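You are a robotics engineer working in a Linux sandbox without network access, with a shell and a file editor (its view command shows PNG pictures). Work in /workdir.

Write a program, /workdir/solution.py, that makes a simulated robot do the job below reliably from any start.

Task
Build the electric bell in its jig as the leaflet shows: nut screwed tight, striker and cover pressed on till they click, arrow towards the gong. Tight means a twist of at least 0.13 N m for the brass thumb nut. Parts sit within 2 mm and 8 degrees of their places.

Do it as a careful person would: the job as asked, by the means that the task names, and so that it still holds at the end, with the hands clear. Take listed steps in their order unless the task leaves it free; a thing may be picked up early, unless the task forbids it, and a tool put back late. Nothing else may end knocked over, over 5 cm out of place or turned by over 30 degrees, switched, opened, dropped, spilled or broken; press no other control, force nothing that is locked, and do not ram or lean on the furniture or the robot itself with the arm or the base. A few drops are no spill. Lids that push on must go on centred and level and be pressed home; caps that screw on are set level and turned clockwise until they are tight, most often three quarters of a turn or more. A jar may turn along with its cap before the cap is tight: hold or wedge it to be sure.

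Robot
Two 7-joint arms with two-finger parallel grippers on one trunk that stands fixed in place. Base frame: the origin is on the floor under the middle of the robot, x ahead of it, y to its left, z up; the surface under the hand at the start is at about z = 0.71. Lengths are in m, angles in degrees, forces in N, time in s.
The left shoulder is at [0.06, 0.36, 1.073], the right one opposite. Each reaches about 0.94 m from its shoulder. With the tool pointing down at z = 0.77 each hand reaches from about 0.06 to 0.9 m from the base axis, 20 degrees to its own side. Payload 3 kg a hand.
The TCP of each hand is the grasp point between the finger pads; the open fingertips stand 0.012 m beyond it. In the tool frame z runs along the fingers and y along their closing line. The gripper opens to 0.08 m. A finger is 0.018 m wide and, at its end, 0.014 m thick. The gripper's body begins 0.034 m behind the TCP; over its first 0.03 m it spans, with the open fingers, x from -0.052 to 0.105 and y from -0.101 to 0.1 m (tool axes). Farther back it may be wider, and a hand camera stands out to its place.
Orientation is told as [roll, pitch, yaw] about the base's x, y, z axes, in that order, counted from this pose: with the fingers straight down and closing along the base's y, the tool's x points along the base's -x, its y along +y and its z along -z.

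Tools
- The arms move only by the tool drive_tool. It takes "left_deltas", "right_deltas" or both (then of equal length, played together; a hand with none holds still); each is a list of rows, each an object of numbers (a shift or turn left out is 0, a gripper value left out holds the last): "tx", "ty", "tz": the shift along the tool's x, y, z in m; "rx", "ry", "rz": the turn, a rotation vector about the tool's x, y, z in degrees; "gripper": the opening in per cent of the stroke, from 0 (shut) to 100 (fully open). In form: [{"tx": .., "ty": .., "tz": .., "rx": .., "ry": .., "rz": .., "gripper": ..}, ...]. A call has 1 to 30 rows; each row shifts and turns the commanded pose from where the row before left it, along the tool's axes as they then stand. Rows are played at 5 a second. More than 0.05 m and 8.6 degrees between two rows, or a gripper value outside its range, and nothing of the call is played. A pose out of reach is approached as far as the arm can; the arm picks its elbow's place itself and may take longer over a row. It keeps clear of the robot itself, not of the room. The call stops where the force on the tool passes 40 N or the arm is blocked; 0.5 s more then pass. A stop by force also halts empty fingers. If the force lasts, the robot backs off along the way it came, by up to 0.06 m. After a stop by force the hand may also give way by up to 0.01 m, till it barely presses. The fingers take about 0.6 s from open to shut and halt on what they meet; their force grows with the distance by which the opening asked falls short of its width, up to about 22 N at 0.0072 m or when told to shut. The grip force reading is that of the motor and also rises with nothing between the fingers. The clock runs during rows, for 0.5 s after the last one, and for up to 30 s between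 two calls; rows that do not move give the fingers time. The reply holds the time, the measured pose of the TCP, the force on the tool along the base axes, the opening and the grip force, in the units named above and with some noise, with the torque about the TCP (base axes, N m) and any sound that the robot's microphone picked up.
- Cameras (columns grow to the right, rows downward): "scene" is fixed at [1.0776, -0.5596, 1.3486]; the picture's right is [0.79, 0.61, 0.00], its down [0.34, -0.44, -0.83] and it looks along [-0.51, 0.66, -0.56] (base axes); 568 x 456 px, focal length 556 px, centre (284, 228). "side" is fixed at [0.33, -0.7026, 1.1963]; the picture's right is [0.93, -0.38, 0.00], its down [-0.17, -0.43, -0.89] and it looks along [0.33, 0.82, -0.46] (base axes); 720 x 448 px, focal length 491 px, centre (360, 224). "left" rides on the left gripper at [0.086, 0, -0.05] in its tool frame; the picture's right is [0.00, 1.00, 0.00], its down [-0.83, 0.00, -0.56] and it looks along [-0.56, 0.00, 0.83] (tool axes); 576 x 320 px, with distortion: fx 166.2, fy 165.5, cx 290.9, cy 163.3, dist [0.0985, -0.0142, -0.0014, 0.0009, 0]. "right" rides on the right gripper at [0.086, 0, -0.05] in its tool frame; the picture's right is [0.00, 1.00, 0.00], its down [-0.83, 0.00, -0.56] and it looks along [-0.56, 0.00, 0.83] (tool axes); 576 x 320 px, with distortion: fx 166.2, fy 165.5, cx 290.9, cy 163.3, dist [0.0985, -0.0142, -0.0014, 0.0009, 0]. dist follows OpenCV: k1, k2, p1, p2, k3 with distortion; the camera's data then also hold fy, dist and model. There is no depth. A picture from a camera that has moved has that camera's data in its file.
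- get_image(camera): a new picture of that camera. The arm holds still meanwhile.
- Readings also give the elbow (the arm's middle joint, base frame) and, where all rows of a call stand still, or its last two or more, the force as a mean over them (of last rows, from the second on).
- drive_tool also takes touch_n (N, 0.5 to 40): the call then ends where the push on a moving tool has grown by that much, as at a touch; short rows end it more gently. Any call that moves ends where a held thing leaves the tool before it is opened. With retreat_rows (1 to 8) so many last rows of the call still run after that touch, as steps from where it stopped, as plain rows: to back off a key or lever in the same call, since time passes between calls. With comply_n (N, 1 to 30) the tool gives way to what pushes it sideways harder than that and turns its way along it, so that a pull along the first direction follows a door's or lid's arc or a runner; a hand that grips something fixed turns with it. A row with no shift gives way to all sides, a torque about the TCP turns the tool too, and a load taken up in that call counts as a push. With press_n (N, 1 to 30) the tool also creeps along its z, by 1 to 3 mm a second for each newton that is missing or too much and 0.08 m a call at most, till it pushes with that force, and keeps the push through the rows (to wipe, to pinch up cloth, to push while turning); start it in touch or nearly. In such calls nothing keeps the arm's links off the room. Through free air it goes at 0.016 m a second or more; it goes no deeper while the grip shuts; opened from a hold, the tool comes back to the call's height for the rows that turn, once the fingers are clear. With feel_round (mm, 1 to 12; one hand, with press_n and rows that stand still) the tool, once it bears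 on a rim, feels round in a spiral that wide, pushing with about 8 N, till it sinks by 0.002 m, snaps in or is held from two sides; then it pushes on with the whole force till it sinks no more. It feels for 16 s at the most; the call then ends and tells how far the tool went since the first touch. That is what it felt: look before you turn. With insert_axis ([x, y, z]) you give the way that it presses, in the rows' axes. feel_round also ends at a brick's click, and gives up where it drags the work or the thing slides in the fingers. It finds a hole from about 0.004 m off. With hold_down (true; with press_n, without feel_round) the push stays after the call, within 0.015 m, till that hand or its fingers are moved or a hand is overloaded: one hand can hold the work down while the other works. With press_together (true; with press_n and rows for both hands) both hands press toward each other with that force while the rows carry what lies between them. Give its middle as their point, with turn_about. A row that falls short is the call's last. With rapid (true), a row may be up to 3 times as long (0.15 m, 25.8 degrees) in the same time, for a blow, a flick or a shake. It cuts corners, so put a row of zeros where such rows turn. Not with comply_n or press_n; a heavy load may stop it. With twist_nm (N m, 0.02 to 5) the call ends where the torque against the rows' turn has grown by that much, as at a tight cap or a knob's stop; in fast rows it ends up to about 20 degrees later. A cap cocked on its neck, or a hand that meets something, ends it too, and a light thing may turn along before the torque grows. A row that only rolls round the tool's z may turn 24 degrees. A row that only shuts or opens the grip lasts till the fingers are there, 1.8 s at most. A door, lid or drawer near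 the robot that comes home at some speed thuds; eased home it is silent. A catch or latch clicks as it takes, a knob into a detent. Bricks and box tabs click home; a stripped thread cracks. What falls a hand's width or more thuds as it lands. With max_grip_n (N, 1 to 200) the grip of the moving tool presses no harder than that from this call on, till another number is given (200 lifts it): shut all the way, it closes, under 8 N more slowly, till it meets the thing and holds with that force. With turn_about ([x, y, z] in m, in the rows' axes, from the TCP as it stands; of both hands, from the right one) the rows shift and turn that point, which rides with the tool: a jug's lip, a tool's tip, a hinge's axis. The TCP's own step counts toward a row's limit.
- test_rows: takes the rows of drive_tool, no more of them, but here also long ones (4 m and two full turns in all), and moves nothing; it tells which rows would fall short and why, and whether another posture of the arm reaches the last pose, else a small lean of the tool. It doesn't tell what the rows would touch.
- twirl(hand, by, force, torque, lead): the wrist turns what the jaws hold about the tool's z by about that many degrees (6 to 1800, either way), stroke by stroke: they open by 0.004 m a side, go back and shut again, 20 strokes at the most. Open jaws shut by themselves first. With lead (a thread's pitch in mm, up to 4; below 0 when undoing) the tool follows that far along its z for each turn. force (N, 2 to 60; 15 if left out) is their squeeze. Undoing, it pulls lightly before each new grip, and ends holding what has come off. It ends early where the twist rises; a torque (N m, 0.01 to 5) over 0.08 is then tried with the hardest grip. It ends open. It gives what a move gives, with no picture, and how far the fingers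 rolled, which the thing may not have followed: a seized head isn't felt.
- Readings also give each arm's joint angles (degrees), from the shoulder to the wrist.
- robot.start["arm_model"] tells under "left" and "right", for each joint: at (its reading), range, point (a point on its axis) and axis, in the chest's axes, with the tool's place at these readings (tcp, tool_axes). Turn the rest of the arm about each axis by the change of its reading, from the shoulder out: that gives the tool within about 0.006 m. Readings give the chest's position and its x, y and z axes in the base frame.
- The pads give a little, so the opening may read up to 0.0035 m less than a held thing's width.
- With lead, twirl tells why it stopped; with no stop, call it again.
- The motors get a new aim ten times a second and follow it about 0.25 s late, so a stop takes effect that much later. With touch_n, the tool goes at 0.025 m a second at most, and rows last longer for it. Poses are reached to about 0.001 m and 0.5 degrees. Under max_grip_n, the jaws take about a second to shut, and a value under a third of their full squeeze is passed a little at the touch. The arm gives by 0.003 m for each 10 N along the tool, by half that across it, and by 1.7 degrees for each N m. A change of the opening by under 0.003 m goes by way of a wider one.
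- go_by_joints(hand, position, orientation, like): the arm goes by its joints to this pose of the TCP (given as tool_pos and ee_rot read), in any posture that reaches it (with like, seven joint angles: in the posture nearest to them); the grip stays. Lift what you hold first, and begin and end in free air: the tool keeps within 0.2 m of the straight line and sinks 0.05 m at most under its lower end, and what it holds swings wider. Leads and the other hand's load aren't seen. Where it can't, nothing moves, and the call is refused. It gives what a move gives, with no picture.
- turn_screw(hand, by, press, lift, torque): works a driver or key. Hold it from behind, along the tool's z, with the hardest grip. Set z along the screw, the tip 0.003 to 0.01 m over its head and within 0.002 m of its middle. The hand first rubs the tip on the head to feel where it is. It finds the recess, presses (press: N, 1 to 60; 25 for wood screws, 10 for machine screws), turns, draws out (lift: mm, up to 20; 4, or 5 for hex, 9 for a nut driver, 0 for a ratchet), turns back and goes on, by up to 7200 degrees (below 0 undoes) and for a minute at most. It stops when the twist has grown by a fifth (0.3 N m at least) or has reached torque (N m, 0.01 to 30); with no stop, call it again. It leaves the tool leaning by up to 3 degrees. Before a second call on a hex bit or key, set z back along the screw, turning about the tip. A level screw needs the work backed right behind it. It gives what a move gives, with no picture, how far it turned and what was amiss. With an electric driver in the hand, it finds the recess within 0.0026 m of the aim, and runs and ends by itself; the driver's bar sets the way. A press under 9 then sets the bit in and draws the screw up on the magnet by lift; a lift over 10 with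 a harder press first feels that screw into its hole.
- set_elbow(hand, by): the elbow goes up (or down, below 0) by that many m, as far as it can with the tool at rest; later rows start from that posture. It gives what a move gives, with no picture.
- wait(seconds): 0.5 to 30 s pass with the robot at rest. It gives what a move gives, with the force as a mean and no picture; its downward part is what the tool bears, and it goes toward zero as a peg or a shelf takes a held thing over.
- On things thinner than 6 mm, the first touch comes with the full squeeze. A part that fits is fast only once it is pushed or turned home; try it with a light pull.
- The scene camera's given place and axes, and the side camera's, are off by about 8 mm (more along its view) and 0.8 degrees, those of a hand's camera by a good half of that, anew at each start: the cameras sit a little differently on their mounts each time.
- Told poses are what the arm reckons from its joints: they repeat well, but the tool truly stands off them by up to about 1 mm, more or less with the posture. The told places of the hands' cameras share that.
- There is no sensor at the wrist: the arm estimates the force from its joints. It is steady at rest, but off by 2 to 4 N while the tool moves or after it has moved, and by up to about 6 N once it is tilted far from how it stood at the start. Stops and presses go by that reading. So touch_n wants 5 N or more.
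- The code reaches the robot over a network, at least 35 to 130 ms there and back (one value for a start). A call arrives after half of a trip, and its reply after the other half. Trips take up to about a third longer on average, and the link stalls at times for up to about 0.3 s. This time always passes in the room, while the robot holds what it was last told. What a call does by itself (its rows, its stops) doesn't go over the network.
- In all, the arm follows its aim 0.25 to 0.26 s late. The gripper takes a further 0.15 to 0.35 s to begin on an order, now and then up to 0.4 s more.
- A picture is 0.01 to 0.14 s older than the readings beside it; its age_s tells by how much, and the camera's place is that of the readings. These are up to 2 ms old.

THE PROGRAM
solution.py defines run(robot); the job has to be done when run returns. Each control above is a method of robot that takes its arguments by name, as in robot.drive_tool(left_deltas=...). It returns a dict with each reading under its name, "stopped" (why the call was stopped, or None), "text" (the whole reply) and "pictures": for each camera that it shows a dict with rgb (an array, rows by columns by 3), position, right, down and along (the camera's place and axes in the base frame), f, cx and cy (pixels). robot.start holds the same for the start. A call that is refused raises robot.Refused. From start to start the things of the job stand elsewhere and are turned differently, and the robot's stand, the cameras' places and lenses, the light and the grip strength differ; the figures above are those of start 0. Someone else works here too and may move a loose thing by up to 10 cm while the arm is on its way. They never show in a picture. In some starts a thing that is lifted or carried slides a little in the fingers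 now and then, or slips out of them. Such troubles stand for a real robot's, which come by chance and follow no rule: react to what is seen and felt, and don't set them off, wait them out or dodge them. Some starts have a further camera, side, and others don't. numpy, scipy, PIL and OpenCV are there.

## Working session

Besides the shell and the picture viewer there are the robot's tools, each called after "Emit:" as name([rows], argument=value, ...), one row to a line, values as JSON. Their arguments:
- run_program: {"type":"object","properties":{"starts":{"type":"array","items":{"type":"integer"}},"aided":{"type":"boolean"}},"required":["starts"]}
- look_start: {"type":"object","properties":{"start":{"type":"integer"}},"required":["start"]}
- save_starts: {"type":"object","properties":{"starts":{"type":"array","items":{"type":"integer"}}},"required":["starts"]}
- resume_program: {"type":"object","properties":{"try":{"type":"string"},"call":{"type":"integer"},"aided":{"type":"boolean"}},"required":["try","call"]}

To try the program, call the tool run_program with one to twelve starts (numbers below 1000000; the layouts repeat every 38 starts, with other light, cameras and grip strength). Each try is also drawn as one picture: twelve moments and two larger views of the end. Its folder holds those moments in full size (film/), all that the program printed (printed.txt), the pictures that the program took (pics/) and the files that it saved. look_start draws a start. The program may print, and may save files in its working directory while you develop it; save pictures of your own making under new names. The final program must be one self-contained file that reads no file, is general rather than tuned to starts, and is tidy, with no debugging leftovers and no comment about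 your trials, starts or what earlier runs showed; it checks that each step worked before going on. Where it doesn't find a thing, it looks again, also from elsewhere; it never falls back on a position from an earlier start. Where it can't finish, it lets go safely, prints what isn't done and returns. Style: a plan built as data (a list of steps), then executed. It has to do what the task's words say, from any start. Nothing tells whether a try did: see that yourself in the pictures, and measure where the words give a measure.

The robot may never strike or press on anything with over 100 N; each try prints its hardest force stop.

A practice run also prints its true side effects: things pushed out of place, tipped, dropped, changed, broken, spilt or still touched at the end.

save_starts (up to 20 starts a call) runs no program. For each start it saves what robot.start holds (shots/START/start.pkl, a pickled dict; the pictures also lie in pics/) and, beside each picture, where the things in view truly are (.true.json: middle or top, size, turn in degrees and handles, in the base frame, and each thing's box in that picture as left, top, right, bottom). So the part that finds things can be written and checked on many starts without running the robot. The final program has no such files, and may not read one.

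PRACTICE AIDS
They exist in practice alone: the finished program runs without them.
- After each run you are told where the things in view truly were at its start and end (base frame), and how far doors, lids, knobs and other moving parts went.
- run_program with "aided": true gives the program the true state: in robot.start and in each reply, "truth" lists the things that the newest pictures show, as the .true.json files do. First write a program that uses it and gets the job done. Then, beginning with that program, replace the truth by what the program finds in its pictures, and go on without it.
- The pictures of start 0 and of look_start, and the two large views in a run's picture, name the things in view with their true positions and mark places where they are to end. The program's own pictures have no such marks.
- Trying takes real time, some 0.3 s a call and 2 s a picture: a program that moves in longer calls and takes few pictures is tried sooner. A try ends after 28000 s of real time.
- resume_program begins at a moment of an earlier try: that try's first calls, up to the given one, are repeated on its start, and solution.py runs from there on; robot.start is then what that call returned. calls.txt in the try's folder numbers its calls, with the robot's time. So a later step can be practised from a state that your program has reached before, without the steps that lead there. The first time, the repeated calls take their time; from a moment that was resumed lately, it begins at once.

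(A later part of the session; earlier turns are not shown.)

Emit:
run_program(starts=[9,20,24,28,31,34,10,12], aided=true)

```text
start 9: the program ran to its end; ended at 871 s after 379 calls; force stops 0; side effects: none; picture: runs/018_start9/film.png
truly, at the start (base frame, m): iron yoke middle [0.671, -0.06, 0.739], turned 162.0 degrees; bell coil middle [0.722, 0.193, 0.722], turned 78.0 degrees; bell coil middle [0.677, -0.001, 0.734], turned -143.0 degrees; white gong spacer middle [0.571, 0.131, 0.734], turned 17.0 degrees; chrome gong middle [0.62, -0.273, 0.718], turned 13.0 degrees; brass thumb nut middle [0.714, 0.057, 0.717], turned 151.0 degrees; bell striker middle [0.555, 0.244, 0.731], turned -169.0 degrees; red bell cover middle [0.51, -0.234, 0.744], turned 106.0 degrees; bell leaflet middle [0.571, 0.502, 0.843], turned -88.0 degrees; wound coil middle [0.948, 0.224, 0.937], turned -90.0 degrees; brown scrap box middle [0.853, 0.406, 0.78], turned -86.0 degrees; turret clamp lever middle [0.972, 0.32, 0.914], turned to -0.0 degrees (shut 0.0, open 55.0); broken bobbin middle [0.8, 0.37, 0.723], turned -90.0 degrees; wound coil middle [0.948, 0.124, 0.937], turned -90.0 degrees; red stop button middle [0.991, 0.42, 0.933], slid to -0.0 (shut 0.0, open 0.004); emergency stop knob middle [0.96, 0.504, 0.946], slid to 0.0 (shut 0.0, open 0.007)
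truly, at the end (base frame, m): iron yoke middle [0.586, 0.052, 0.747], turned -90.0 degrees; bell coil middle [0.571, 0.052, 0.75], turned -90.0 degrees; bell coil middle [0.601, 0.052, 0.75], turned 90.0 degrees; white gong spacer middle [0.586, -0.013, 0.742], turned 15.0 degrees; chrome gong middle [0.586, -0.013, 0.744], turned 156.0 degrees; brass thumb nut middle [0.586, -0.013, 0.759], turned 110.0 degrees; bell striker middle [0.586, 0.045, 0.764], turned -90.0 degrees; red bell cover middle [0.586, 0.062, 0.757], turned -90.0 degrees; taped coil middle [0.185, 0.805, 0.757], turned 57.0 degrees; taped coil middle [0.14, 0.81, 0.757], turned 18.0 degrees; taped coil middle [0.09, 0.8, 0.757], turned -80.0 degrees; taped coil middle [0.16, 0.85, 0.757], turned -73.0 degrees; taped coil middle [0.105, 0.845, 0.757], turned -56.0 degrees
truly, parts that move: turret clamp lever turns from 0 (shut) to 55 (open) degrees: -0 at the start, -0 to -0 on the way, -0 at the end; red stop button slides from 0 (shut) to 4 (open) mm: -0 at the start, -0 to -0 on the way, -0 at the end; emergency stop knob slides from 0 (shut) to 7 (open) mm: 0 at the start, 0 to 0 on the way, 0 at the end; tape strip length turns from 0 (shut) to 110 (open) degrees: -0.1 at the start, -0.1 to -0.1 on the way, -0.1 at the end; tape strip length turns from 0 (shut) to 110 (open) degrees: -0.1 at the start, -0.1 to -0.1 on the way, -0.1 at the end; tape strip length turns from 0 (shut) to 110 (open) degrees: -0.1 at the start, -0.1 to -0.1 on the way, -0.1 at the end; tape strip length turns from 0 (shut) to 110 (open) degrees: -0.1 at the start, -0.1 to -0.1 on the way, -0.1 at the end; tape strip length turns from 0 (shut) to 110 (open) degrees: -0.1 at the start, -0.1 to -0.1 on the way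, -0.1 at the end
The bell is built.
real 1580 cpu 198 MB 302

start 20: the program ran to its end; ended at 1186 s after 511 calls; force stops 0; side effects: none; picture: runs/018_start20/film.png
truly, at the start (base frame, m): iron yoke middle [0.363, -0.014, 0.715], turned -7.0 degrees; bell coil middle [0.474, 0.117, 0.734], turned 144.0 degrees; bell coil middle [0.62, 0.014, 0.719], turned -31.0 degrees; white gong spacer middle [0.454, -0.288, 0.719], turned 28.0 degrees; chrome gong middle [0.618, -0.104, 0.718], turned -137.0 degrees; brass thumb nut middle [0.524, -0.226, 0.732], turned -146.0 degrees; bell striker middle [0.595, 0.108, 0.72], turned -90.0 degrees; red bell cover middle [0.628, -0.259, 0.733], turned 103.0 degrees; wound coil middle [0.848, -0.226, 0.937], turned -90.0 degrees; wound coil middle [0.848, -0.326, 0.937], turned -90.0 degrees; tape strip middle [0.757, -0.225, 0.8], turned -85.0 degrees; tape strip middle [0.758, -0.203, 0.8], turned -85.0 degrees; wound coil middle [0.848, 0.174, 0.937], turned -90.0 degrees; wound coil middle [0.848, -0.126, 0.937], turned -90.0 degrees; tape strip length middle [0.77, -0.224, 0.8], turned to -0.1 degrees (shut 0.0, open 110.0); tape strip length middle [0.77, -0.202, 0.8], turned to -0.1 degrees (shut 0.0, open 110.0)
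truly, at the end (base frame, m): iron yoke middle [0.485, 0.002, 0.747], turned 90.0 degrees; bell coil middle [0.501, 0.002, 0.75], turned 90.0 degrees; bell coil middle [0.471, 0.002, 0.75], turned -90.0 degrees; white gong spacer middle [0.485, -0.062, 0.742], turned 24.0 degrees; chrome gong middle [0.485, -0.062, 0.744], turned -43.0 degrees; brass thumb nut middle [0.486, -0.063, 0.759], turned -133.0 degrees; bell striker middle [0.486, -0.005, 0.764], turned -90.0 degrees; red bell cover middle [0.485, 0.012, 0.757], turned -90.0 degrees; taped coil middle [0.13, 0.76, 0.757], turned -43.0 degrees; taped coil middle [0.085, 0.755, 0.757], turned 57.0 degrees; taped coil middle [0.105, 0.795, 0.757], turned -36.0 degrees; bell leaflet middle [0.483, 0.458, 0.843], turned -88.0 degrees; taped coil middle [0.04, 0.76, 0.757], turned 18.0 degrees; taped coil middle [0.06, 0.8, 0.757], turned -73.0 degrees; taped coil middle [-0.01, 0.75, 0.757], turned -80.0 degrees
truly, parts that move: tape strip length turns from 0 (shut) to 110 (open) degrees: -0.1 at the start, -0.1 to -0.1 on the way, -0.1 at the end; tape strip length turns from 0 (shut) to 110 (open) degrees: -0.1 at the start, -0.1 to -0.1 on the way, -0.1 at the end; tape strip length turns from 0 (shut) to 110 (open) degrees: 0.1 at the start, 0.1 to 0.1 on the way, 0.1 at the end; tape strip length turns from 0 (shut) to 110 (open) degrees: 0.1 at the start, 0.1 to 0.1 on the way, 0.1 at the end; tape strip length turns from 0 (shut) to 110 (open) degrees: -0.1 at the start, -0.1 to -0.1 on the way, -0.1 at the end; tape strip length turns from 0 (shut) to 110 (open) degrees: -0 at the start, -0 to -0 on the way, -0 at the end; turret handle turns from 0 (shut) to 180 (open) degrees: 0 at the start, 0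 to 0 on the way, 0 at the end; tape strip end turns from 0 (shut) to 110 (open) degrees: -0 at the start, -0 to -0 on the way, -0 at the end
yoke: stopped in row 6 (right hand): the held thing left the tool; the commanded pose is now the measured one
coil: stopped in row 9 (left hand): the held thing left the tool; the commanded pose is now the measured one
coil: the coil is not in its seat
The bell is built.
real 2055 cpu 326 MB 309

start 24: the program ran to its end; ended at 277 s after 153 calls; force stops 0; side effects: none; picture: runs/018_start24/film.png
truly, at the start (base frame, m): iron yoke middle [0.621, 0.196, 0.724], turned 144.0 degrees; bell coil middle [0.367, 0.279, 0.719], turned -171.0 degrees; bell coil middle [0.367, 0.322, 0.719], turned -77.0 degrees; white gong spacer middle [0.508, -0.211, 0.719], turned -23.0 degrees; chrome gong middle [0.379, -0.044, 0.731], turned 101.0 degrees; brass thumb nut middle [0.361, 0.124, 0.717], turned -35.0 degrees; bell striker middle [0.579, 0.074, 0.725], turned -5.0 degrees; red bell cover middle [0.434, -0.189, 0.746], turned 158.0 degrees; wound coil middle [0.848, -0.126, 0.937], turned -90.0 degrees; wound coil middle [0.848, -0.226, 0.937], turned -90.0 degrees; wound coil middle [0.848, -0.026, 0.937], turned -90.0 degrees; tape strip middle [0.757, -0.125, 0.8], turned -85.0 degrees; tape strip middle [0.758, -0.103, 0.8], turned -85.0 degrees; tape strip length middle [0.77, -0.124, 0.8], turned to -0.1 degrees (shut 0.0, open 110.0); tape strip length middle [0.77, -0.102, 0.8], turned to -0.1 degrees (shut 0.0, open 110.0); tape strip length middle [0.782, -0.123, 0.8], turned to 0.1 degrees (shut 0.0, open 110.0)
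truly, at the end (base frame, m): iron yoke middle [0.484, 0.103, 0.747], turned 90.0 degrees; bell coil middle [0.367, 0.279, 0.719], turned -171.0 degrees; bell coil middle [0.367, 0.323, 0.719], turned -78.0 degrees; white gong spacer middle [0.508, -0.211, 0.719], turned -23.0 degrees; chrome gong middle [0.379, -0.044, 0.731], turned 101.0 degrees; brass thumb nut middle [0.361, 0.124, 0.717], turned -35.0 degrees; bell striker middle [0.579, 0.074, 0.725], turned -5.0 degrees; red bell cover middle [0.434, -0.189, 0.746], turned 158.0 degrees; bell leaflet middle [0.487, 0.566, 0.843], turned -91.0 degrees; taped coil middle [0.13, 0.86, 0.757], turned -43.0 degrees; taped coil middle [0.085, 0.855, 0.757], turned 57.0 degrees
truly, parts that move: tape strip length turns from 0 (shut) to 110 (open) degrees: -0.1 at the start, -0.1 to -0.1 on the way, -0.1 at the end; tape strip length turns from 0 (shut) to 110 (open) degrees: -0.1 at the start, -0.1 to -0.1 on the way, -0.1 at the end; tape strip length turns from 0 (shut) to 110 (open) degrees: 0.1 at the start, 0.1 to 0.1 on the way, 0.1 at the end; tape strip length turns from 0 (shut) to 110 (open) degrees: -0.1 at the start, -0.1 to -0.1 on the way, -0.1 at the end; tape strip length turns from 0 (shut) to 110 (open) degrees: 0.1 at the start, 0.1 to 0.1 on the way, 0.1 at the end; tape strip length turns from 0 (shut) to 110 (open) degrees: -0 at the start, -0 to -0 on the way, -0 at the end; tape strip end turns from 0 (shut) to 110 (open) degrees: -0 at the start, -0 to -0 on the way, -0 at the end; turret clamp lever turns from 0 (shut) to 55 (open) degrees: -0 at the start, -0 to -0 on the way, -0 at the end
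coil: row 1 steps farther than a row can; nothing moved
yoke: row 1 steps farther than a row can; nothing moved
row 1 steps farther than a row can; nothing moved
Not done: yoke, coil, coil, spacer, gong, nut, striker, cover
real 624 cpu 122 MB 309

start 28: the program ran to its end; ended at 825 s after 366 calls; force stops 0; side effects: none; picture: runs/018_start28/film.png
truly, at the start (base frame, m): iron yoke middle [0.36, 0.171, 0.739], turned -146.0 degrees; bell coil middle [0.308, -0.051, 0.723], turned -76.0 degrees; bell coil middle [0.463, 0.212, 0.734], turned -71.0 degrees; white gong spacer middle [0.365, -0.081, 0.734], turned 86.0 degrees; chrome gong middle [0.449, -0.307, 0.718], turned -109.0 degrees; brass thumb nut middle [0.564, 0.029, 0.717], turned 169.0 degrees; bell striker middle [0.556, 0.189, 0.724], turned 11.0 degrees; red bell cover middle [0.557, -0.285, 0.741], turned 44.0 degrees; tape strip middle [0.708, -0.203, 0.8], turned -85.0 degrees; wound coil middle [0.798, -0.226, 0.937], turned -90.0 degrees; wound coil middle [0.798, -0.126, 0.937], turned -90.0 degrees; tape strip middle [0.707, -0.07, 0.8], turned -86.0 degrees; started masking tape roll middle [0.626, -0.166, 0.714], turned -90.0 degrees; wound coil middle [0.798, -0.326, 0.937], turned -90.0 degrees; tape strip middle [0.709, -0.056, 0.8], turned -86.0 degrees; tape strip middle [0.709, -0.041, 0.8], turned -86.0 degrees
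truly, at the end (base frame, m): iron yoke middle [0.435, 0.002, 0.747], turned -90.0 degrees; bell coil middle [0.42, 0.003, 0.75], turned -91.0 degrees; bell coil middle [0.449, 0.002, 0.75], turned -90.0 degrees; white gong spacer middle [0.435, -0.063, 0.742], turned -25.0 degrees; chrome gong middle [0.435, -0.063, 0.744], turned -89.0 degrees; brass thumb nut middle [0.435, -0.063, 0.759], turned -179.0 degrees; bell striker middle [0.435, -0.005, 0.764], turned -90.0 degrees; red bell cover middle [0.435, 0.012, 0.757], turned -90.0 degrees; bell leaflet middle [0.423, 0.461, 0.843], turned -91.0 degrees; taped coil middle [0.08, 0.76, 0.757], turned -43.0 degrees; taped coil middle [0.055, 0.795, 0.757], turned -36.0 degrees
truly, parts that move: tape strip length turns from 0 (shut) to 110 (open) degrees: -0.1 at the start, -0.1 to -0 on the way, -0.1 at the end; tape strip end turns from 0 (shut) to 110 (open) degrees: -0 at the start, -0 to -0 on the way, -0 at the end; tape strip end turns from 0 (shut) to 110 (open) degrees: -0 at the start, -0 to -0 on the way, -0 at the end; turret handle turns from 0 (shut) to 180 (open) degrees: 0 at the start, 0 to 0 on the way, 0 at the end; tape strip end turns from 0 (shut) to 110 (open) degrees: -0 at the start, -0 to -0 on the way, -0 at the end; tape strip end turns from 0 (shut) to 110 (open) degrees: -0 at the start, -0 to -0 on the way, -0 at the end; tape strip end turns from 0 (shut) to 110 (open) degrees: -0 at the start, -0 to -0 on the way, -0 at the end; tape strip length turns from 0 (shut) to 110 (open) degrees: -0.1 at the start, -0.1 to -0.1 on the way, -0.1 at the end
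The bell is built.
real 1600 cpu 191 MB 304

start 31: the program ran to its end; ended at 911 s after 403 calls; force stops 0; side effects: none; picture: runs/018_start31/film.png
truly, at the start (base frame, m): iron yoke middle [0.625, 0.295, 0.716], turned -100.0 degrees; bell coil middle [0.485, 0.257, 0.734], turned 55.0 degrees; bell coil middle [0.628, 0.084, 0.734], turned -112.0 degrees; white gong spacer middle [0.466, -0.029, 0.734], turned 156.0 degrees; chrome gong middle [0.424, -0.146, 0.729], turned -50.0 degrees; brass thumb nut middle [0.674, -0.083, 0.717], turned -51.0 degrees; bell striker middle [0.635, 0.017, 0.726], turned -141.0 degrees; red bell cover middle [0.659, -0.163, 0.743], turned -165.0 degrees; tape strip middle [0.807, -0.175, 0.8], turned -85.0 degrees; tape strip middle [0.808, -0.153, 0.8], turned -85.0 degrees; tape strip length middle [0.82, -0.174, 0.8], turned to -0.1 degrees (shut 0.0, open 110.0); tape strip length middle [0.82, -0.152, 0.8], turned to -0.1 degrees (shut 0.0, open 110.0); wound coil middle [0.898, -0.176, 0.937], turned -90.0 degrees; wound coil middle [0.898, -0.276, 0.937], turned -90.0 degrees; tape strip length middle [0.832, -0.173, 0.8], turned to 0.1 degrees (shut 0.0, open 110.0); tape strip length middle [0.832, -0.151, 0.8], turned to 0.1 degrees (shut 0.0, open 110.0)
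truly, at the end (base frame, m): iron yoke middle [0.535, 0.052, 0.747], turned -90.0 degrees; bell coil middle [0.55, 0.052, 0.75], turned -90.0 degrees; bell coil middle [0.52, 0.051, 0.75], turned 90.0 degrees; white gong spacer middle [0.535, -0.013, 0.742], turned -107.0 degrees; chrome gong middle [0.535, -0.013, 0.744], turned 28.0 degrees; brass thumb nut middle [0.535, -0.013, 0.759], turned -53.0 degrees; bell striker middle [0.535, 0.045, 0.764], turned -90.0 degrees; red bell cover middle [0.535, 0.062, 0.757], turned -90.0 degrees; bell leaflet middle [0.525, 0.518, 0.843], turned -90.0 degrees
truly, parts that move: tape strip length turns from 0 (shut) to 110 (open) degrees: -0.1 at the start, -0.1 to -0.1 on the way, -0.1 at the end; tape strip length turns from 0 (shut) to 110 (open) degrees: -0.1 at the start, -0.1 to -0.1 on the way, -0.1 at the end; tape strip length turns from 0 (shut) to 110 (open) degrees: 0.1 at the start, 0.1 to 0.1 on the way, 0.1 at the end; tape strip length turns from 0 (shut) to 110 (open) degrees: 0.1 at the start, 0.1 to 0.1 on the way, 0.1 at the end; tape strip length turns from 0 (shut) to 110 (open) degrees: -0.1 at the start, -0.1 to -0.1 on the way, -0.1 at the end; tape strip length turns from 0 (shut) to 110 (open) degrees: -0.1 at the start, -0.1 to -0.1 on the way, -0.1 at the end; tape strip length turns from 0 (shut) to 110 (open) degrees: -0.1 at the start, -0.1 to -0.1 on the way, -0.1 at the end; tape strip length turns from 0 (shut) to 110 (open) degrees: -0.1 at the start, -0.1 to -0.1 on the way, -0.1 at the end
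The bell is built.
real 1679 cpu 212 MB 310

start 34: the program ran to its end; ended at 58 s after 45 calls; force stops 0; side effects: none; picture: runs/018_start34/film.png
truly, at the start (base frame, m): iron yoke middle [0.526, 0.015, 0.739], turned -65.0 degrees; bell coil middle [0.309, 0.13, 0.722], turned 113.0 degrees; bell coil middle [0.377, 0.221, 0.734], turned 21.0 degrees; white gong spacer middle [0.552, -0.032, 0.719], turned -55.0 degrees; chrome gong middle [0.529, -0.289, 0.727], turned -173.0 degrees; brass thumb nut middle [0.462, -0.335, 0.717], turned -109.0 degrees; bell striker middle [0.495, 0.153, 0.731], turned 170.0 degrees; red bell cover middle [0.564, -0.109, 0.745], turned 83.0 degrees; tape strip middle [0.707, -0.225, 0.8], turned -85.0 degrees; tape strip middle [0.708, -0.203, 0.8], turned -85.0 degrees; tape strip length middle [0.72, -0.224, 0.8], turned to -0.1 degrees (shut 0.0, open 110.0); tape strip length middle [0.72, -0.202, 0.8], turned to -0.1 degrees (shut 0.0, open 110.0); wound coil middle [0.798, -0.226, 0.937], turned -90.0 degrees; tape strip middle [0.71, -0.128, 0.8], turned -87.0 degrees; tape strip middle [0.707, 0.163, 0.8], turned -86.0 degrees; wound coil middle [0.798, -0.326, 0.937], turned -90.0 degrees
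truly, at the end (base frame, m): iron yoke middle [0.526, 0.015, 0.739], turned -65.0 degrees; bell coil middle [0.309, 0.13, 0.722], turned 113.0 degrees; bell coil middle [0.377, 0.221, 0.734], turned 21.0 degrees; white gong spacer middle [0.552, -0.032, 0.719], turned -55.0 degrees; chrome gong middle [0.529, -0.289, 0.727], turned -173.0 degrees; brass thumb nut middle [0.462, -0.335, 0.717], turned -109.0 degrees; bell striker middle [0.495, 0.153, 0.731], turned 170.0 degrees; red bell cover middle [0.564, -0.109, 0.745], turned 83.0 degrees; bell leaflet middle [0.437, 0.466, 0.843], turned -91.0 degrees; taped coil middle [0.08, 0.76, 0.757], turned -43.0 degrees; taped coil middle [0.035, 0.755, 0.757], turned 57.0 degrees; taped coil middle [0.055, 0.795, 0.757], turned -36.0 degrees
truly, parts that move: tape strip length turns from 0 (shut) to 110 (open) degrees: -0.1 at the start, -0.1 to -0.1 on the way, -0.1 at the end; tape strip length turns from 0 (shut) to 110 (open) degrees: -0.1 at the start, -0.1 to -0.1 on the way, -0.1 at the end; tape strip length turns from 0 (shut) to 110 (open) degrees: -0.1 at the start, -0.1 to -0.1 on the way, -0.1 at the end
the jig does not show clearly
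the jig was not found
the jig was not found
Not done: yoke, coil, coil, spacer, gong, nut, striker, cover
real 89 cpu 18 MB 175

start 10: the program ran to its end; ended at 903 s after 404 calls; force stops 0; side effects: none; picture: runs/018_start10/film.png
truly, at the start (base frame, m): iron yoke middle [0.475, 0.265, 0.739], turned 2.0 degrees; bell coil middle [0.465, 0.023, 0.734], turned 25.0 degrees; bell coil middle [0.614, 0.101, 0.734], turned -10.0 degrees; white gong spacer middle [0.566, -0.209, 0.719], turned 108.0 degrees; chrome gong middle [0.48, -0.183, 0.731], turned -154.0 degrees; brass thumb nut middle [0.416, -0.214, 0.717], turned 8.0 degrees; bell striker middle [0.657, 0.167, 0.716], turned -101.0 degrees; red bell cover middle [0.657, -0.064, 0.746], turned -116.0 degrees; bell leaflet middle [0.527, 0.556, 0.843], turned -92.0 degrees; black bell base middle [0.535, 0.073, 0.747], turned -90.0 degrees; bell board middle [0.535, 0.073, 0.724], turned -90.0 degrees; wound coil middle [0.898, 0.274, 0.937], turned -90.0 degrees; brown scrap box middle [0.803, 0.456, 0.78], turned -86.0 degrees; started masking tape roll middle [0.726, -0.066, 0.714], turned -90.0 degrees; turret clamp lever middle [0.922, 0.37, 0.914], turned to -0.0 degrees (shut 0.0, open 55.0); wound coil middle [0.898, 0.174, 0.937], turned -90.0 degrees
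truly, at the end (base frame, m): iron yoke middle [0.535, 0.102, 0.747], turned -90.0 degrees; bell coil middle [0.521, 0.102, 0.75], turned -90.0 degrees; bell coil middle [0.55, 0.103, 0.75], turned 90.0 degrees; white gong spacer middle [0.536, 0.037, 0.742], turned -107.0 degrees; chrome gong middle [0.535, 0.038, 0.744], turned 11.0 degrees; brass thumb nut middle [0.536, 0.037, 0.759], turned 87.0 degrees; bell striker middle [0.536, 0.095, 0.764], turned -90.0 degrees; red bell cover middle [0.536, 0.112, 0.757], turned -90.0 degrees; bell leaflet middle [0.527, 0.556, 0.843], turned -92.0 degrees; taped coil middle [0.135, 0.855, 0.757], turned 57.0 degrees; taped coil middle [0.09, 0.86, 0.757], turned 18.0 degrees
truly, parts that move: turret clamp lever turns from 0 (shut) to 55 (open) degrees: -0 at the start, -0 to -0 on the way, -0 at the end; tape strip length turns from 0 (shut) to 110 (open) degrees: -0.1 at the start, -0.1 to -0.1 on the way, -0.1 at the end; tape strip length turns from 0 (shut) to 110 (open) degrees: -0.1 at the start, -0.1 to -0.1 on the way, -0.1 at the end; tape strip length turns from 0 (shut) to 110 (open) degrees: -0.1 at the start, -0.1 to -0.1 on the way, -0.1 at the end; tape strip length turns from 0 (shut) to 110 (open) degrees: -0.1 at the start, -0.1 to -0.1 on the way, -0.1 at the end; tape strip length turns from 0 (shut) to 110 (open) degrees: -0.1 at the start, -0.1 to -0.1 on the way, -0.1 at the end; tape strip length turns from 0 (shut) to 110 (open) degrees: -0.1 at the start, -0.1 to -0.1 on the way, -0.1 at the end
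gong: stopped in row 10 (right hand): the held thing left the tool; the commanded pose is now the measured one
gong: the gong is not in its seat
cover: stopped in row 6 (left hand): the held thing left the tool; the commanded pose is now the measured one
The bell is built.
real 1688 cpu 222 MB 303

start 12: the program ran to its end; ended at 726 s after 332 calls; force stops 0; side effects: none; picture: runs/018_start12/film.png
truly, at the start (base frame, m): iron yoke middle [0.506, -0.182, 0.739], turned -93.0 degrees; bell coil middle [0.707, 0.001, 0.719], turned -29.0 degrees; bell coil middle [0.503, -0.072, 0.734], turned 113.0 degrees; white gong spacer middle [0.68, -0.34, 0.734], turned -175.0 degrees; chrome gong middle [0.645, -0.405, 0.726], turned 177.0 degrees; brass thumb nut middle [0.66, -0.094, 0.732], turned -75.0 degrees; bell striker middle [0.666, 0.072, 0.731], turned -85.0 degrees; red bell cover middle [0.597, -0.275, 0.748], turned 46.0 degrees; black bell base middle [0.585, -0.127, 0.747], turned -90.0 degrees; bell board middle [0.585, -0.127, 0.724], turned -90.0 degrees; bell leaflet middle [0.579, 0.357, 0.843], turned -91.0 degrees; started masking tape roll middle [0.776, -0.266, 0.714], turned -90.0 degrees; tape strip middle [0.86, -0.228, 0.8], turned -87.0 degrees; tape strip middle [0.859, -0.213, 0.8], turned -87.0 degrees; wound coil middle [0.948, -0.426, 0.937], turned -90.0 degrees; wound coil middle [0.948, -0.326, 0.937], turned -90.0 degrees
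truly, at the end (base frame, m): iron yoke middle [0.585, -0.098, 0.747], turned -90.0 degrees; bell coil middle [0.599, -0.097, 0.75], turned -90.0 degrees; bell coil middle [0.569, -0.097, 0.75], turned 90.0 degrees; white gong spacer middle [0.586, -0.163, 0.742], turned -150.0 degrees; chrome gong middle [0.586, -0.163, 0.744], turned -180.0 degrees; brass thumb nut middle [0.585, -0.163, 0.759], turned -92.0 degrees; bell striker middle [0.585, -0.105, 0.764], turned -90.0 degrees; red bell cover middle [0.585, -0.088, 0.757], turned -90.0 degrees; taped coil middle [0.23, 0.66, 0.757], turned -43.0 degrees; taped coil middle [0.185, 0.655, 0.757], turned 57.0 degrees; taped coil middle [0.205, 0.695, 0.757], turned -36.0 degrees; taped coil middle [0.14, 0.66, 0.757], turned 18.0 degrees; taped coil middle [0.16, 0.7, 0.757], turned -73.0 degrees; taped coil middle [0.09, 0.65, 0.757], turned -80.0 degrees; taped coil middle [0.105, 0.695, 0.757], turned -56.0 degrees; taped coil middle [0.13, 0.74, 0.757], turned 41.0 degrees
truly, parts that move: tape strip length turns from 0 (shut) to 110 (open) degrees: -0.1 at the start, -0.1 to -0.1 on the way, -0.1 at the end; tape strip length turns from 0 (shut) to 110 (open) degrees: -0.1 at the start, -0.1 to -0.1 on the way, -0.1 at the end; tape strip length turns from 0 (shut) to 110 (open) degrees: 0.1 at the start, 0.1 to 0.1 on the way, 0.1 at the end; tape strip length turns from 0 (shut) to 110 (open) degrees: -0.1 at the start, -0.1 to -0.1 on the way, -0.1 at the end; tape strip length turns from 0 (shut) to 110 (open) degrees: 0 at the start, 0 to 0 on the way, 0 at the end; tape strip length turns from 0 (shut) to 110 (open) degrees: -0.1 at the start, -0.1 to -0.1 on the way, -0.1 at the end; tape strip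 length turns from 0 (shut) to 110 (open) degrees: -0.1 at the start, -0.1 to -0.1 on the way, -0.1 at the end; tape strip length turns from 0 (shut) to 110 (open) degrees: 0.1 at the start, 0.1 to 0.1 on the way, 0.1 at the end
The bell is built.
real 1431 cpu 192 MB 310
```

```bash
cd /workdir; grep -n "SETBACK" runs/018_start24/log.txt | head -3; grep -B14 -m1 "SETBACK" runs/018_start24/log.txt | cut -c1-420; echo; cat runs/018_start34/log.txt | cut -c1-200 | grep -v "^   #"
```

```text
105:SETBACK row 1 steps farther than a row can; nothing moved
110:SETBACK row 1 steps farther than a row can; nothing moved
115:SETBACK row 1 steps farther than a row can; nothing moved
   #78 t176 r drive n1 g80 {'touch_n': 12} -> [-250.65 -112.41   79.89] F[-1. -1.  2.] w80.0 gf0 j[64 56  3] right joints allow a turn about the tool's z of: [220.0, -140.0]
  view 17 right [-250.65 -112.41   80.19]
  find coil q1.45 seen 10383 [-249.1 -117.4   -5.2] tilt 0 was [-249.9 -118.4   -5.3] False
ADVANCE coil t177 found  (array([-249.1, -117.4,   -5.2]), 0)
  move ('shift', 'coil', 'right')
  grip cost 1.6 pinch 0 turn 225 lean 25 aside 6 gap 14 width 27.7 z [ 0.23  0.36 -0.91]
   #81 t190 r drive n5 g42 {'touch_n': 12} -> [-265.29 -141.56   43.66] F[-0.  0.  1.] w42.0 gf0 j[78 68 -9] right joints allow a turn about the tool's z of: [140.0, -150.0]
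  view 18 right [-265.29 -141.76   43.66]
  last look [-0.05 -0.14  0.25] [ 0.15 -0.12  0.06]
   #84 t195 r drive n15 g- {'touch_n': 7} -> [-254.74 -126.04    2.38] F[-2.  0.  0.] w42.0 gf0 j[77 72 -9] right joints allow a turn about the tool's z of: [190.0, -150.0]
   #85 t196 r drive n1 g0  -> [-254.74 -126.04    2.28] F[-2.  0.  0.] w25.8 gf32 j[77 72 -9] right joints allow a turn about the tool's z of: [190.0, -150.0]
   #86 t198 r drive n6 g-  -> [-254.96 -125.78   47.58] F[-1.  0. -1.] w25.8 gf32 j[77 66 -9] right joints allow a turn about the tool's z of: [200.0, -150.0]
  set down at [-140.     10.      9.52] tilt 0.0
   #87 t200 r drive n9 g-  -> [-255.28 -125.92   95.28] F[-1. -1. -0.] w25.8 gf32 j[58 63 25] right hand out of reach, approached as far as the arm can: row 2 (row 2: the arm would meet the other arm; short by 0.024 m and 0.0 degrees) | right joints allow a turn about the tool's z of: [10.0, -150.0]
SETBACK row 1 steps farther than a row can; nothing moved

jig 0.32080116868019104 [434. -34. 725.]
  view 0 right [ 499.9  -49.7 1100.1]
  view 1 right [ 5.6  0.6 90.7]
  view 2 right [  0.4 -17.7 145.5]
  view 3 right [ 70.4 144.3 125.4]
  view 4 right [200.4  32.7 135.1]
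  view 5 right [195.3  -0.1 119. ]
calibrated right 0.24213021032891643
jig 0.32080116868019104 [434. -34. 725.]
  view 6 right [410.1 -35.2 813.7]
  view 7 right [410.8 -36.  813.7]
  view 8 right [410.8 -36.  813.7]
  view 9 right [410.8 -36.  813.7]
jig 0.32080116868019104 [434. -34. 725.]
  view 10 right [410.4 -37.1 813.7]
  view 11 right [412.1 -38.8 814.4]
  view 12 right [411.9 -39.7 815.6]
  view 13 right [411.9 -39.7 815.6]
```

```bash
cd /workdir && cat src/d_view.py
```

```text
# ---------------------------------------------------------------- pictures, and fitting shapes to their edges

FINE = 64                                              # slopes of brightness are kept in such fractions of a level


def sample(image, pixels, method=cv2.INTER_LINEAR):
    pixels = pixels.astype(np.float32)
    return cv2.remap(image, pixels[..., 0], pixels[..., 1], method, borderMode=cv2.BORDER_REPLICATE)


def camera_pose(picture):
    axes = Rotation.from_matrix(np.c_[picture['right'], picture['down'], picture['along']])
    return pose(1000 * np.array(picture['position']), axes.as_matrix())


class View:
    """A hand camera's picture; 'told' is the tool's pose in the robot's frame."""

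    def __init__(self, picture, told, opening):
        self.rgb, self.told, self.opening = picture['rgb'], told, opening
        self.size = np.array(self.rgb.shape[1::-1])
        self.focal = np.array([picture['f'], picture.get('fy', picture['f'])])
        self.centre = np.array([picture['cx'], picture['cy']]) - 0.25
        self.lens = np.array(picture.get('dist', np.zeros(5)), float)
        smooth = cv2.GaussianBlur(self.rgb.astype(np.float32), (0, 0), 0.6)
        self.slopes = [cv2.Sobel(smooth, cv2.CV_32F, 1 - k, k, scale=FINE / 8).round().astype(np.int16) for k in (0, 1)]
        self.hand = [PALM[0].moved(pose((0, 0, -11)))] + [s for f in FINGER for s in mirrored(f.moved(pose((0, opening / 2, 0))))]
        self.put(np.eye(4), inv(told) @ camera_pose(picture))

    def put(self, tool, mount):
        """Say where the tool was in the frame that things are fitted in, and the camera on the tool."""
        self.tool, self.mount = tool, mount
        self.eye, self.back = (tool @ mount)[:3, 3], inv(tool @ mount)

    def project(self, points):
        return np.stack(self.pixels(*np.moveaxis(points @ self.back[:3, :3].T + self.back[:3, 3], -1, 0)), -1)

    def pixels(self, x, y, depth):
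        """Columns and rows of points given in the camera's frame."""
        depth = np.maximum(depth, 1)
        x, y = x / depth, y / depth
        square = np.minimum(x * x + y * y, 5)
        k1, k2, p1, p2, fx, fy, cx, cy = np.r_[self.lens[:4], self.focal, self.centre].tolist()
        bend = 1 + square * (k1 + square * k2) + 2 * p1 * y + 2 * p2 * x
        return (x * bend + p2 * square) * fx + cx, (y * bend + p1 * square) * fy + cy

    def rays(self):
        """The direction that each pixel looks in."""
        wanted = np.mgrid[:self.size[1], :self.size[0]].reshape(2, -1)[::-1].astype(np.float32)
        flat = np.zeros_like(wanted)
        for _ in range(7):
            flat += (wanted - self.pixels(*flat, np.float32(1))) * np.float32(0.8 / self.focal[0])
        return unit(np.c_[flat.T, np.ones(flat.shape[1])] @ self.back[:3, :3]).astype(np.float32)

    def shows(self, points, others=()):
        """Which points are in the picture and behind neither the hand nor other solids."""
        pixels, to_tool = self.project(points), inv(self.tool)
        ok = (pixels > 3).all(1) & (pixels < self.size - 4).all(1) & (carry(self.back, points)[:, 2] > 15)
        ok[ok] = ~hidden(self.hand, carry(to_tool, points[ok]), self.mount[:3, 3])
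        ok[ok] = ~hidden(others, points[ok], self.eye)
        return ok

    def match(self, points, steps, outward, reach):
        """Look across model edges for the picture's edges.

        'outward' points to the darker side where that is known, else it is 0. Gives each edge's
        offset in pixels, how that changes as the point moves, its contrast and its length."""
        pixels = self.project(points)
        rates = np.stack([self.project(points + 0.01 * axis) - pixels for axis in np.eye(3)], 2) / 0.01
        along = (rates @ steps[:, :, None])[:, :, 0]
        across = unit(along[:, ::-1] * (-1, 1))
        pull = (across[:, None] @ rates)[:, 0]
        darker = np.sign((pull * outward).sum(1))[:, None]
        offsets = np.arange(-reach - 0.5, reach + 0.6, 0.5)
        probes = pixels[:, None] + offsets[:, None] * across[:, None]
        slope = sum(sample(self.slopes[k], probes, cv2.INTER_CUBIC) * across[:, k, None, None] for k in (0, 1)) / FINE
        strength = np.where(darker == 0, norm(slope) / 3 ** 0.5, np.maximum(-darker * slope.mean(2), 0))
        inner = strength[:, 1:-1]
        peaks = inner * (inner >= strength[:, :-2]) * (inner > strength[:, 2:])
        best, rows = (peaks * np.exp(-0.8 * (offsets[1:-1] / reach) ** 2)).argmax(1), np.arange(len(points))
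        before, top, after = (strength[rows, best + k] for k in range(3))
        fine = np.clip(0.5 * (before - after) / np.minimum(before - 2 * top + after, -1e-6), -1, 1)
        return -(offsets[best + 1] + 0.5 * fine), pull, peaks[rows, best], norm(along)


def edge_terms(view, shape, at, reach, about, others=(), keep=None):
    """Normal equations for moving a shape onto its edges in one view, and the edge length found and expected."""
    ids, outline = shape.edges(carry(inv(at), view.eye))
    points = carry(at, shape.points[ids])
    ok = view.shows(points, others) if keep is None else keep[ids]
    if ok.sum() < 3:
        return np.zeros((6, 6)), np.zeros(6), 0, 0
    ids, outline, points = ids[ok], outline[ok], points[ok]
    outward = (shape.first[ids] + shape.second[ids]) * (shape.sign[ids] * outline)[:, None]
    offset, pull, contrast, length = view.match(points, shape.steps[ids] @ at[:3, :3].T, outward @ at[:3, :3].T, reach)
    trust = np.clip((contrast - 0.8) / 6, 0, 1) / (1 + (offset / max(reach / 3, 0.45)) ** 2)
    weight = trust * np.minimum(length, 2) / 0.8
    rows = np.c_[pull, np.radians(np.cross(points - about, pull))]
    return rows.T @ (rows * weight[:, None]), rows.T @ (weight * offset), trust @ length, length.sum()


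def refine(shape, at, views, reaches, doubt, others=(), home=None, axes=np.eye(3)):
    """Fit a shape's pose to its edges, doubting the home pose by so much along and about some axes.

    Gives the pose and the share of its edges that were found."""
    start, axes = at if home is None else home, np.kron(np.eye(2), axes)
    prior = axes @ np.diag(1 / np.square(doubt)) @ axes.T
    for reach in reaches:
        about = carry(at, shape.middle)
        square, slope, found, expected = (sum(t) for t in zip(*(edge_terms(v, shape, at, reach, about, others) for v in views)))
        moved = np.r_[about - carry(start, shape.middle), rotvec(at @ inv(start))]
        at = nudged(at, -np.linalg.solve(square + prior + np.diag([0.3] * 3 + [0.03] * 3), slope + prior @ moved), about)
    return at, found / max(expected, 20)


def twist_in(frame, about):
    """Matrix that turns a small shift and turn about a frame's origin, in its axes, into one about a point outside."""
    turn, lever = frame[:3, :3], np.radians(about - frame[:3, 3])
    return np.block([[turn, np.cross(turn.T, lever).T], [np.zeros((3, 3)), turn]])


def find_pads(views, mount):
    """Where the camera sits on the tool, roughly, from the dark pads of the open fingers."""
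    view = views[0]
    view.put(np.eye(4), mount)
    ids, outline = PADS.edges(view.eye)
    ids = ids[outline & PAD_EDGES[ids]]
    points = PADS.points[ids]
    outward = view.project(points + 0.1 * (PADS.first[ids] + PADS.second[ids])) - view.project(points)
    along = unit(view.project(points + 0.1 * PADS.steps[ids]) - view.project(points))
    outward = unit(outward - along * (outward * along).sum(1, keepdims=True))
    shifts = np.mgrid[-13.5:14:0.9, -13.5:14:0.9, -13.5:14:0.9].reshape(3, -1).T
    slopes = np.stack([np.median([v.slopes[k].mean(2, np.float32) for v in views], 0) / FINE for k in (0, 1)], 2)
    rises = [np.clip((sample(slopes, view.project(points - some[:, None])) * outward).sum(2), -5, 5).sum(1)
             for some in np.array_split(shifts, 30)]
    return shifted(mount, shifts[np.concatenate(rises).argmax()])


PAD_EDGES = (np.abs(PADS.points[:, 1]) > 42) | (PADS.points[:, 2] < -2)
PLAY = np.diag([0.3 ** 2] * 3 + [0.06 ** 2] * 3)       # how far a told pose may be off, mm and degrees squared


def calibrate(views, jig, mount, reaches, pads=1.0):
    """Fit the jig's pose in one arm's told frame, and its camera's pose on the tool, to the jig's edges and the pads."""
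    first = mount
    for reach in reaches:
        square = np.diag([1e-3] * 3 + [30, 30, 1e-2] + [1e-2] * 3 + [2] * 3)
        slope = square @ np.r_[0, 0, 0, rotvec(jig @ spin(90)) @ jig[:3, :3] * (1, 1, 0), (inv(first) @ mount)[:3, 3], rotvec(inv(first) @ mount)]
        found = expected = 0
        for view in views:
            view.put(np.eye(4), mount)
            terms = edge_terms(view, PADS, np.eye(4), min(reach, 2), view.eye, keep=PAD_EDGES)
            rows = np.c_[np.zeros((6, 6)), -twist_in(mount, view.eye)]
            square += rows.T @ terms[0] @ rows * pads / len(views)
            slope += rows.T @ terms[1] * pads / len(views)
            view.put(inv(jig) @ view.told, mount)
            terms = edge_terms(view, LANDMARKS, np.eye(4), reach, view.eye, PILLAR)
            slack = np.linalg.inv(np.eye(6) + terms[0] @ PLAY)
            rows = np.c_[twist_in(np.eye(4), view.eye), -twist_in(view.tool @ mount, view.eye)]
            square += rows.T @ slack @ terms[0] @ rows
            slope += rows.T @ slack @ terms[1]
            found, expected = found + terms[2], expected + terms[3]
        step = -np.linalg.solve(square, slope)
        jig, mount = jig @ pose(step[:3], step[3:6]), mount @ pose(step[6:9], step[9:])
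    for view in views:
        view.put(inv(jig) @ view.told, mount)
    return jig, mount, found / max(expected, 1)


def find_jig(view):
    """The jig's rough pose in the robot's frame, by its white frame round the black base, and how well that matches."""
    view.put(view.told, view.mount)
    x, y = np.meshgrid(np.arange(200., 900, 2), np.arange(-450., 400, 2))
    grey = np.sqrt(sample(view.rgb, view.project(np.stack([x, y, np.full_like(x, 732)], -1))).astype(np.float32).min(2))
    u, v = np.meshgrid(np.arange(-110., 111, 2), np.arange(-110., 111, 2))
    best = 0, None
    for turn in range(-120, -59, 3):
        local = np.abs(carry(spin(-turn), np.stack([u, v, 0 * u], -1)))
        outside = np.maximum(local[..., 0] - 80, local[..., 1] - 45)
        pattern = np.select([outside < -4, outside < 4, outside < 14], [-0.25, 1, -0.2], 0).astype(np.float32)
        scores = cv2.matchTemplate(grey, cv2.GaussianBlur(pattern, (0, 0), 1), cv2.TM_CCOEFF_NORMED)
        _, score, _, (column, row) = cv2.minMaxLoc(scores)
        if score > best[0]:
            best = score, pose((x[0, column + 55], y[row + 55, 0], 725), (0, 0, turn))
    return best
```

```bash
cd /workdir && sed -n 104,135p runs/018_start24/log.txt | cut -c1-460; grep -h "out of reach" runs/01[5-8]*/log.txt | cut -c1-330 | head -20
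```

```text
   #87 t200 r drive n9 g-  -> [-255.28 -125.92   95.28] F[-1. -1. -0.] w25.8 gf32 j[58 63 25] right hand out of reach, approached as far as the arm can: row 2 (row 2: the arm would meet the other arm; short by 0.024 m and 0.0 degrees) | right joints allow a turn about the tool's z of: [10.0, -150.0]
SETBACK row 1 steps farther than a row can; nothing moved
   #88 t201 r drive n1 g0  -> [-255.28 -125.82   95.18] F[-0. -1. -0.] w25.8 gf32 j[58 63 25] right joints allow a turn about the tool's z of: [10.0, -150.0]
ADVANCE coil t201   (array([-249.2, -117.6,   -4.9]), 0)
  set down at [-140.     10.      9.53] tilt 0.05549423873499556
   #89 t203 r drive n8 g-  -> [-255.28 -125.82   95.18] F[-0. -1. -0.] w25.8 gf32 j[58 63 25] right hand out of reach, approached as far as the arm can: row 1 (row 1: the arm would meet the other arm; short by 0.03 m and 0.0 degrees) | right joints allow a turn about the tool's z of: [10.0, -150.0]
SETBACK row 1 steps farther than a row can; nothing moved
   #90 t204 r drive n1 g0  -> [-255.28 -125.82   95.18] F[-0. -0. -0.] w25.8 gf32 j[58 63 25] right joints allow a turn about the tool's z of: [10.0, -150.0]
ADVANCE coil t203   (array([-249.2, -117.6,   -4.9]), 0)
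  set down at [-140.     10.      9.54] tilt 0.09995920005055971
   #91 t205 r drive n8 g-  -> [-255.28 -125.82   95.18] F[-0. -1. -0.] w25.8 gf32 j[58 63 25] right hand out of reach, approached as far as the arm can: row 1 (row 1: the arm would meet the other arm; short by 0.03 m and 0.0 degrees) | right joints allow a turn about the tool's z of: [10.0, -150.0]
SETBACK row 1 steps farther than a row can; nothing moved
   #92 t206 r drive n1 g0  -> [-255.28 -125.82   95.18] F[-0. -1. -0.] w25.8 gf32 j[58 63 25] right joints allow a turn about the tool's z of: [10.0, -150.0]
ADVANCE yoke t205 found seated (array([-29.3,   0. ,  22.5]), 0)
  set down at [-140.     10.      9.54] tilt 0.09995920005055971
   #93 t207 r drive n8 g-  -> [-255.28 -125.82   95.18] F[-0. -1.  0.] w25.8 gf32 j[58 63 25] right hand out of reach, approached as far as the arm can: row 1 (row 1: the arm would meet the other arm; short by 0.03 m and 0.0 degrees) | right joints allow a turn about the tool's z of: [10.0, -150.0]
SETBACK row 1 steps farther than a row can; nothing moved
   #94 t208 r drive n1 g0  -> [-255.28 -125.82   95.18] F[-0. -1. -0.] w25.8 gf32 j[58 63 25] right joints allow a turn about the tool's z of: [10.0, -150.0]
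ADVANCE yoke t207 found seated (array([-29.3,   0. ,  22.5]), 0)
  set down at [-140.     10.      9.54] tilt 0.09995920005055971
   #95 t209 r drive n8 g-  -> [-255.28 -125.82   95.18] F[-0. -1.  0.] w25.8 gf32 j[58 63 25] right hand out of reach, approached as far as the arm can: row 1 (row 1: the arm would meet the other arm; short by 0.03 m and 0.0 degrees) | right joints allow a turn about the tool's z of: [10.0, -150.0]
SETBACK row 1 steps farther than a row can; nothing moved
   #96 t210 r drive n1 g0  -> [-255.28 -125.82   95.18] F[ 0. -1. -0.] w25.8 gf32 j[58 63 25] right joints allow a turn about the tool's z of: [10.0, -150.0]
ADVANCE yoke t210 found seated (array([-29.3,   0. ,  22.5]), 0)
  set down at [-140.     10.      9.53] tilt 0.05549423873499556
   #97 t211 r drive n8 g-  -> [-255.28 -125.82   95.18] F[ 0. -1. -0.] w25.8 gf32 j[58 63 25] right hand out of reach, approached as far as the arm can: row 1 (row 1: the arm would meet the other arm; short by 0.03 m and 0.0 degrees) | right joints allow a turn about the tool's z of: [10.0, -150.0]
SETBACK row 1 steps farther than a row can; nothing moved
   #98 t212 r drive n1 g0  -> [-255.28 -125.82   95.18] F[ 0. -1. -0.] w25.8 gf32 j[58 63 25] right joints allow a turn about the tool's z of: [10.0, -150.0]
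ADVANCE yoke t211 found seated (array([-29.3,   0. ,  22.5]), 0)
  set down at [-140.     10.      9.54] tilt 0.09995920005055971
   #99 t213 r drive n8 g-  -> [-255.28 -125.82   95.18] F[-0. -1. -0.] w25.8 gf31 j[58 63 25] right hand out of reach, approached as far as the arm can: row 1 (row 1: the arm would meet the other arm; short by 0.03 m and 0.0 degrees) | right joints allow a turn about the tool's z of: [10.0, -150.0]
SETBACK row 1 steps farther than a row can; nothing moved
   #87 t200 r drive n9 g-  -> [-255.28 -125.92   95.28] F[-1. -1. -0.] w25.8 gf32 j[58 63 25] right hand out of reach, approached as far as the arm can: row 2 (row 2: the arm would meet the other arm; short by 0.024 m and 0.0 degrees) | right joints allow a turn about the tool's z of: [10.0, -150.0]
   #89 t203 r drive n8 g-  -> [-255.28 -125.82   95.18] F[-0. -1. -0.] w25.8 gf32 j[58 63 25] right hand out of reach, approached as far as the arm can: row 1 (row 1: the arm would meet the other arm; short by 0.03 m and 0.0 degrees) | right joints allow a turn about the tool's z of: [10.0, -150.0]
   #91 t205 r drive n8 g-  -> [-255.28 -125.82   95.18] F[-0. -1. -0.] w25.8 gf32 j[58 63 25] right hand out of reach, approached as far as the arm can: row 1 (row 1: the arm would meet the other arm; short by 0.03 m and 0.0 degrees) | right joints allow a turn about the tool's z of: [10.0, -150.0]
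   #93 t207 r drive n8 g-  -> [-255.28 -125.82   95.18] F[-0. -1.  0.] w25.8 gf32 j[58 63 25] right hand out of reach, approached as far as the arm can: row 1 (row 1: the arm would meet the other arm; short by 0.03 m and 0.0 degrees) | right joints allow a turn about the tool's z of: [10.0, -150.0]
   #95 t209 r drive n8 g-  -> [-255.28 -125.82   95.18] F[-0. -1.  0.] w25.8 gf32 j[58 63 25] right hand out of reach, approached as far as the arm can: row 1 (row 1: the arm would meet the other arm; short by 0.03 m and 0.0 degrees) | right joints allow a turn about the tool's z of: [10.0, -150.0]
   #97 t211 r drive n8 g-  -> [-255.28 -125.82   95.18] F[ 0. -1. -0.] w25.8 gf32 j[58 63 25] right hand out of reach, approached as far as the arm can: row 1 (row 1: the arm would meet the other arm; short by 0.03 m and 0.0 degrees) | right joints allow a turn about the tool's z of: [10.0, -150.0]
   #99 t213 r drive n8 g-  -> [-255.28 -125.82   95.18] F[-0. -1. -0.] w25.8 gf31 j[58 63 25] right hand out of reach, approached as far as the arm can: row 1 (row 1: the arm would meet the other arm; short by 0.03 m and 0.0 degrees) | right joints allow a turn about the tool's z of: [10.0, -150.0]
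   #101 t216 r drive n8 g-  -> [-255.28 -125.82   95.18] F[-0. -1.  0.] w25.8 gf32 j[58 63 25] right hand out of reach, approached as far as the arm can: row 1 (row 1: the arm would meet the other arm; short by 0.03 m and 0.0 degrees) | right joints allow a turn about the tool's z of: [10.0, -150.0]
   #103 t218 r drive n8 g-  -> [-255.28 -125.82   95.18] F[ 0. -1. -0.] w25.8 gf32 j[58 63 25] right hand out of reach, approached as far as the arm can: row 1 (row 1: the arm would meet the other arm; short by 0.03 m and 0.0 degrees) | right joints allow a turn about the tool's z of: [10.0, -150.0]
   #105 t220 r drive n8 g-  -> [-255.28 -125.82   95.18] F[ 0. -1. -0.] w25.8 gf32 j[58 63 25] right hand out of reach, approached as far as the arm can: row 1 (row 1: the arm would meet the other arm; short by 0.03 m and 0.0 degrees) | right joints allow a turn about the tool's z of: [10.0, -150.0]
   #107 t222 r drive n8 g-  -> [-255.28 -125.82   95.18] F[-0. -1. -0.] w25.8 gf32 j[58 63 25] right hand out of reach, approached as far as the arm can: row 1 (row 1: the arm would meet the other arm; short by 0.03 m and 0.0 degrees) | right joints allow a turn about the tool's z of: [10.0, -150.0]
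   #109 t224 r drive n8 g-  -> [-255.28 -125.82   95.18] F[-0. -1. -0.] w25.8 gf32 j[58 63 25] right hand out of reach, approached as far as the arm can: row 1 (row 1: the arm would meet the other arm; short by 0.03 m and 0.0 degrees) | right joints allow a turn about the tool's z of: [10.0, -150.0]
   #111 t226 r drive n8 g-  -> [-255.28 -125.82   95.18] F[-0. -1. -0.] w25.8 gf31 j[58 63 25] right hand out of reach, approached as far as the arm can: row 1 (row 1: the arm would meet the other arm; short by 0.03 m and 0.0 degrees) | right joints allow a turn about the tool's z of: [10.0, -150.0]
   #113 t228 r drive n8 g-  -> [-255.28 -125.82   95.18] F[-0. -1.  0.] w25.8 gf32 j[58 63 25] right hand out of reach, approached as far as the arm can: row 1 (row 1: the arm would meet the other arm; short by 0.03 m and 0.0 degrees) | right joints allow a turn about the tool's z of: [10.0, -150.0]
   #115 t230 r drive n8 g-  -> [-255.28 -125.82   95.18] F[-0. -1.  0.] w25.8 gf32 j[58 63 25] right hand out of reach, approached as far as the arm can: row 1 (row 1: the arm would meet the other arm; short by 0.03 m and 0.0 degrees) | right joints allow a turn about the tool's z of: [10.0, -150.0]
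   #117 t232 r drive n8 g-  -> [-255.28 -125.82   95.18] F[-0. -1. -0.] w25.8 gf32 j[58 63 25] right hand out of reach, approached as far as the arm can: row 1 (row 1: the arm would meet the other arm; short by 0.03 m and 0.0 degrees) | right joints allow a turn about the tool's z of: [10.0, -150.0]
   #119 t234 r drive n8 g-  -> [-255.28 -125.82   95.18] F[-0. -1.  0.] w25.8 gf32 j[58 63 25] right hand out of reach, approached as far as the arm can: row 1 (row 1: the arm would meet the other arm; short by 0.03 m and 0.0 degrees) | right joints allow a turn about the tool's z of: [10.0, -150.0]
   #121 t236 r drive n8 g-  -> [-255.28 -125.82   95.18] F[-0. -1. -0.] w25.8 gf32 j[58 63 25] right hand out of reach, approached as far as the arm can: row 1 (row 1: the arm would meet the other arm; short by 0.03 m and 0.0 degrees) | right joints allow a turn about the tool's z of: [10.0, -150.0]
   #123 t239 r drive n8 g-  -> [-255.28 -125.82   95.18] F[-0. -1. -0.] w25.8 gf32 j[58 63 25] right hand out of reach, approached as far as the arm can: row 1 (row 1: the arm would meet the other arm; short by 0.03 m and 0.0 degrees) | right joints allow a turn about the tool's z of: [10.0, -150.0]
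   #125 t241 r drive n8 g-  -> [-255.28 -125.82   95.18] F[-0. -1. -0.] w25.8 gf32 j[58 63 25] right hand out of reach, approached as far as the arm can: row 1 (row 1: the arm would meet the other arm; short by 0.03 m and 0.0 degrees) | right joints allow a turn about the tool's z of: [10.0, -150.0]
```

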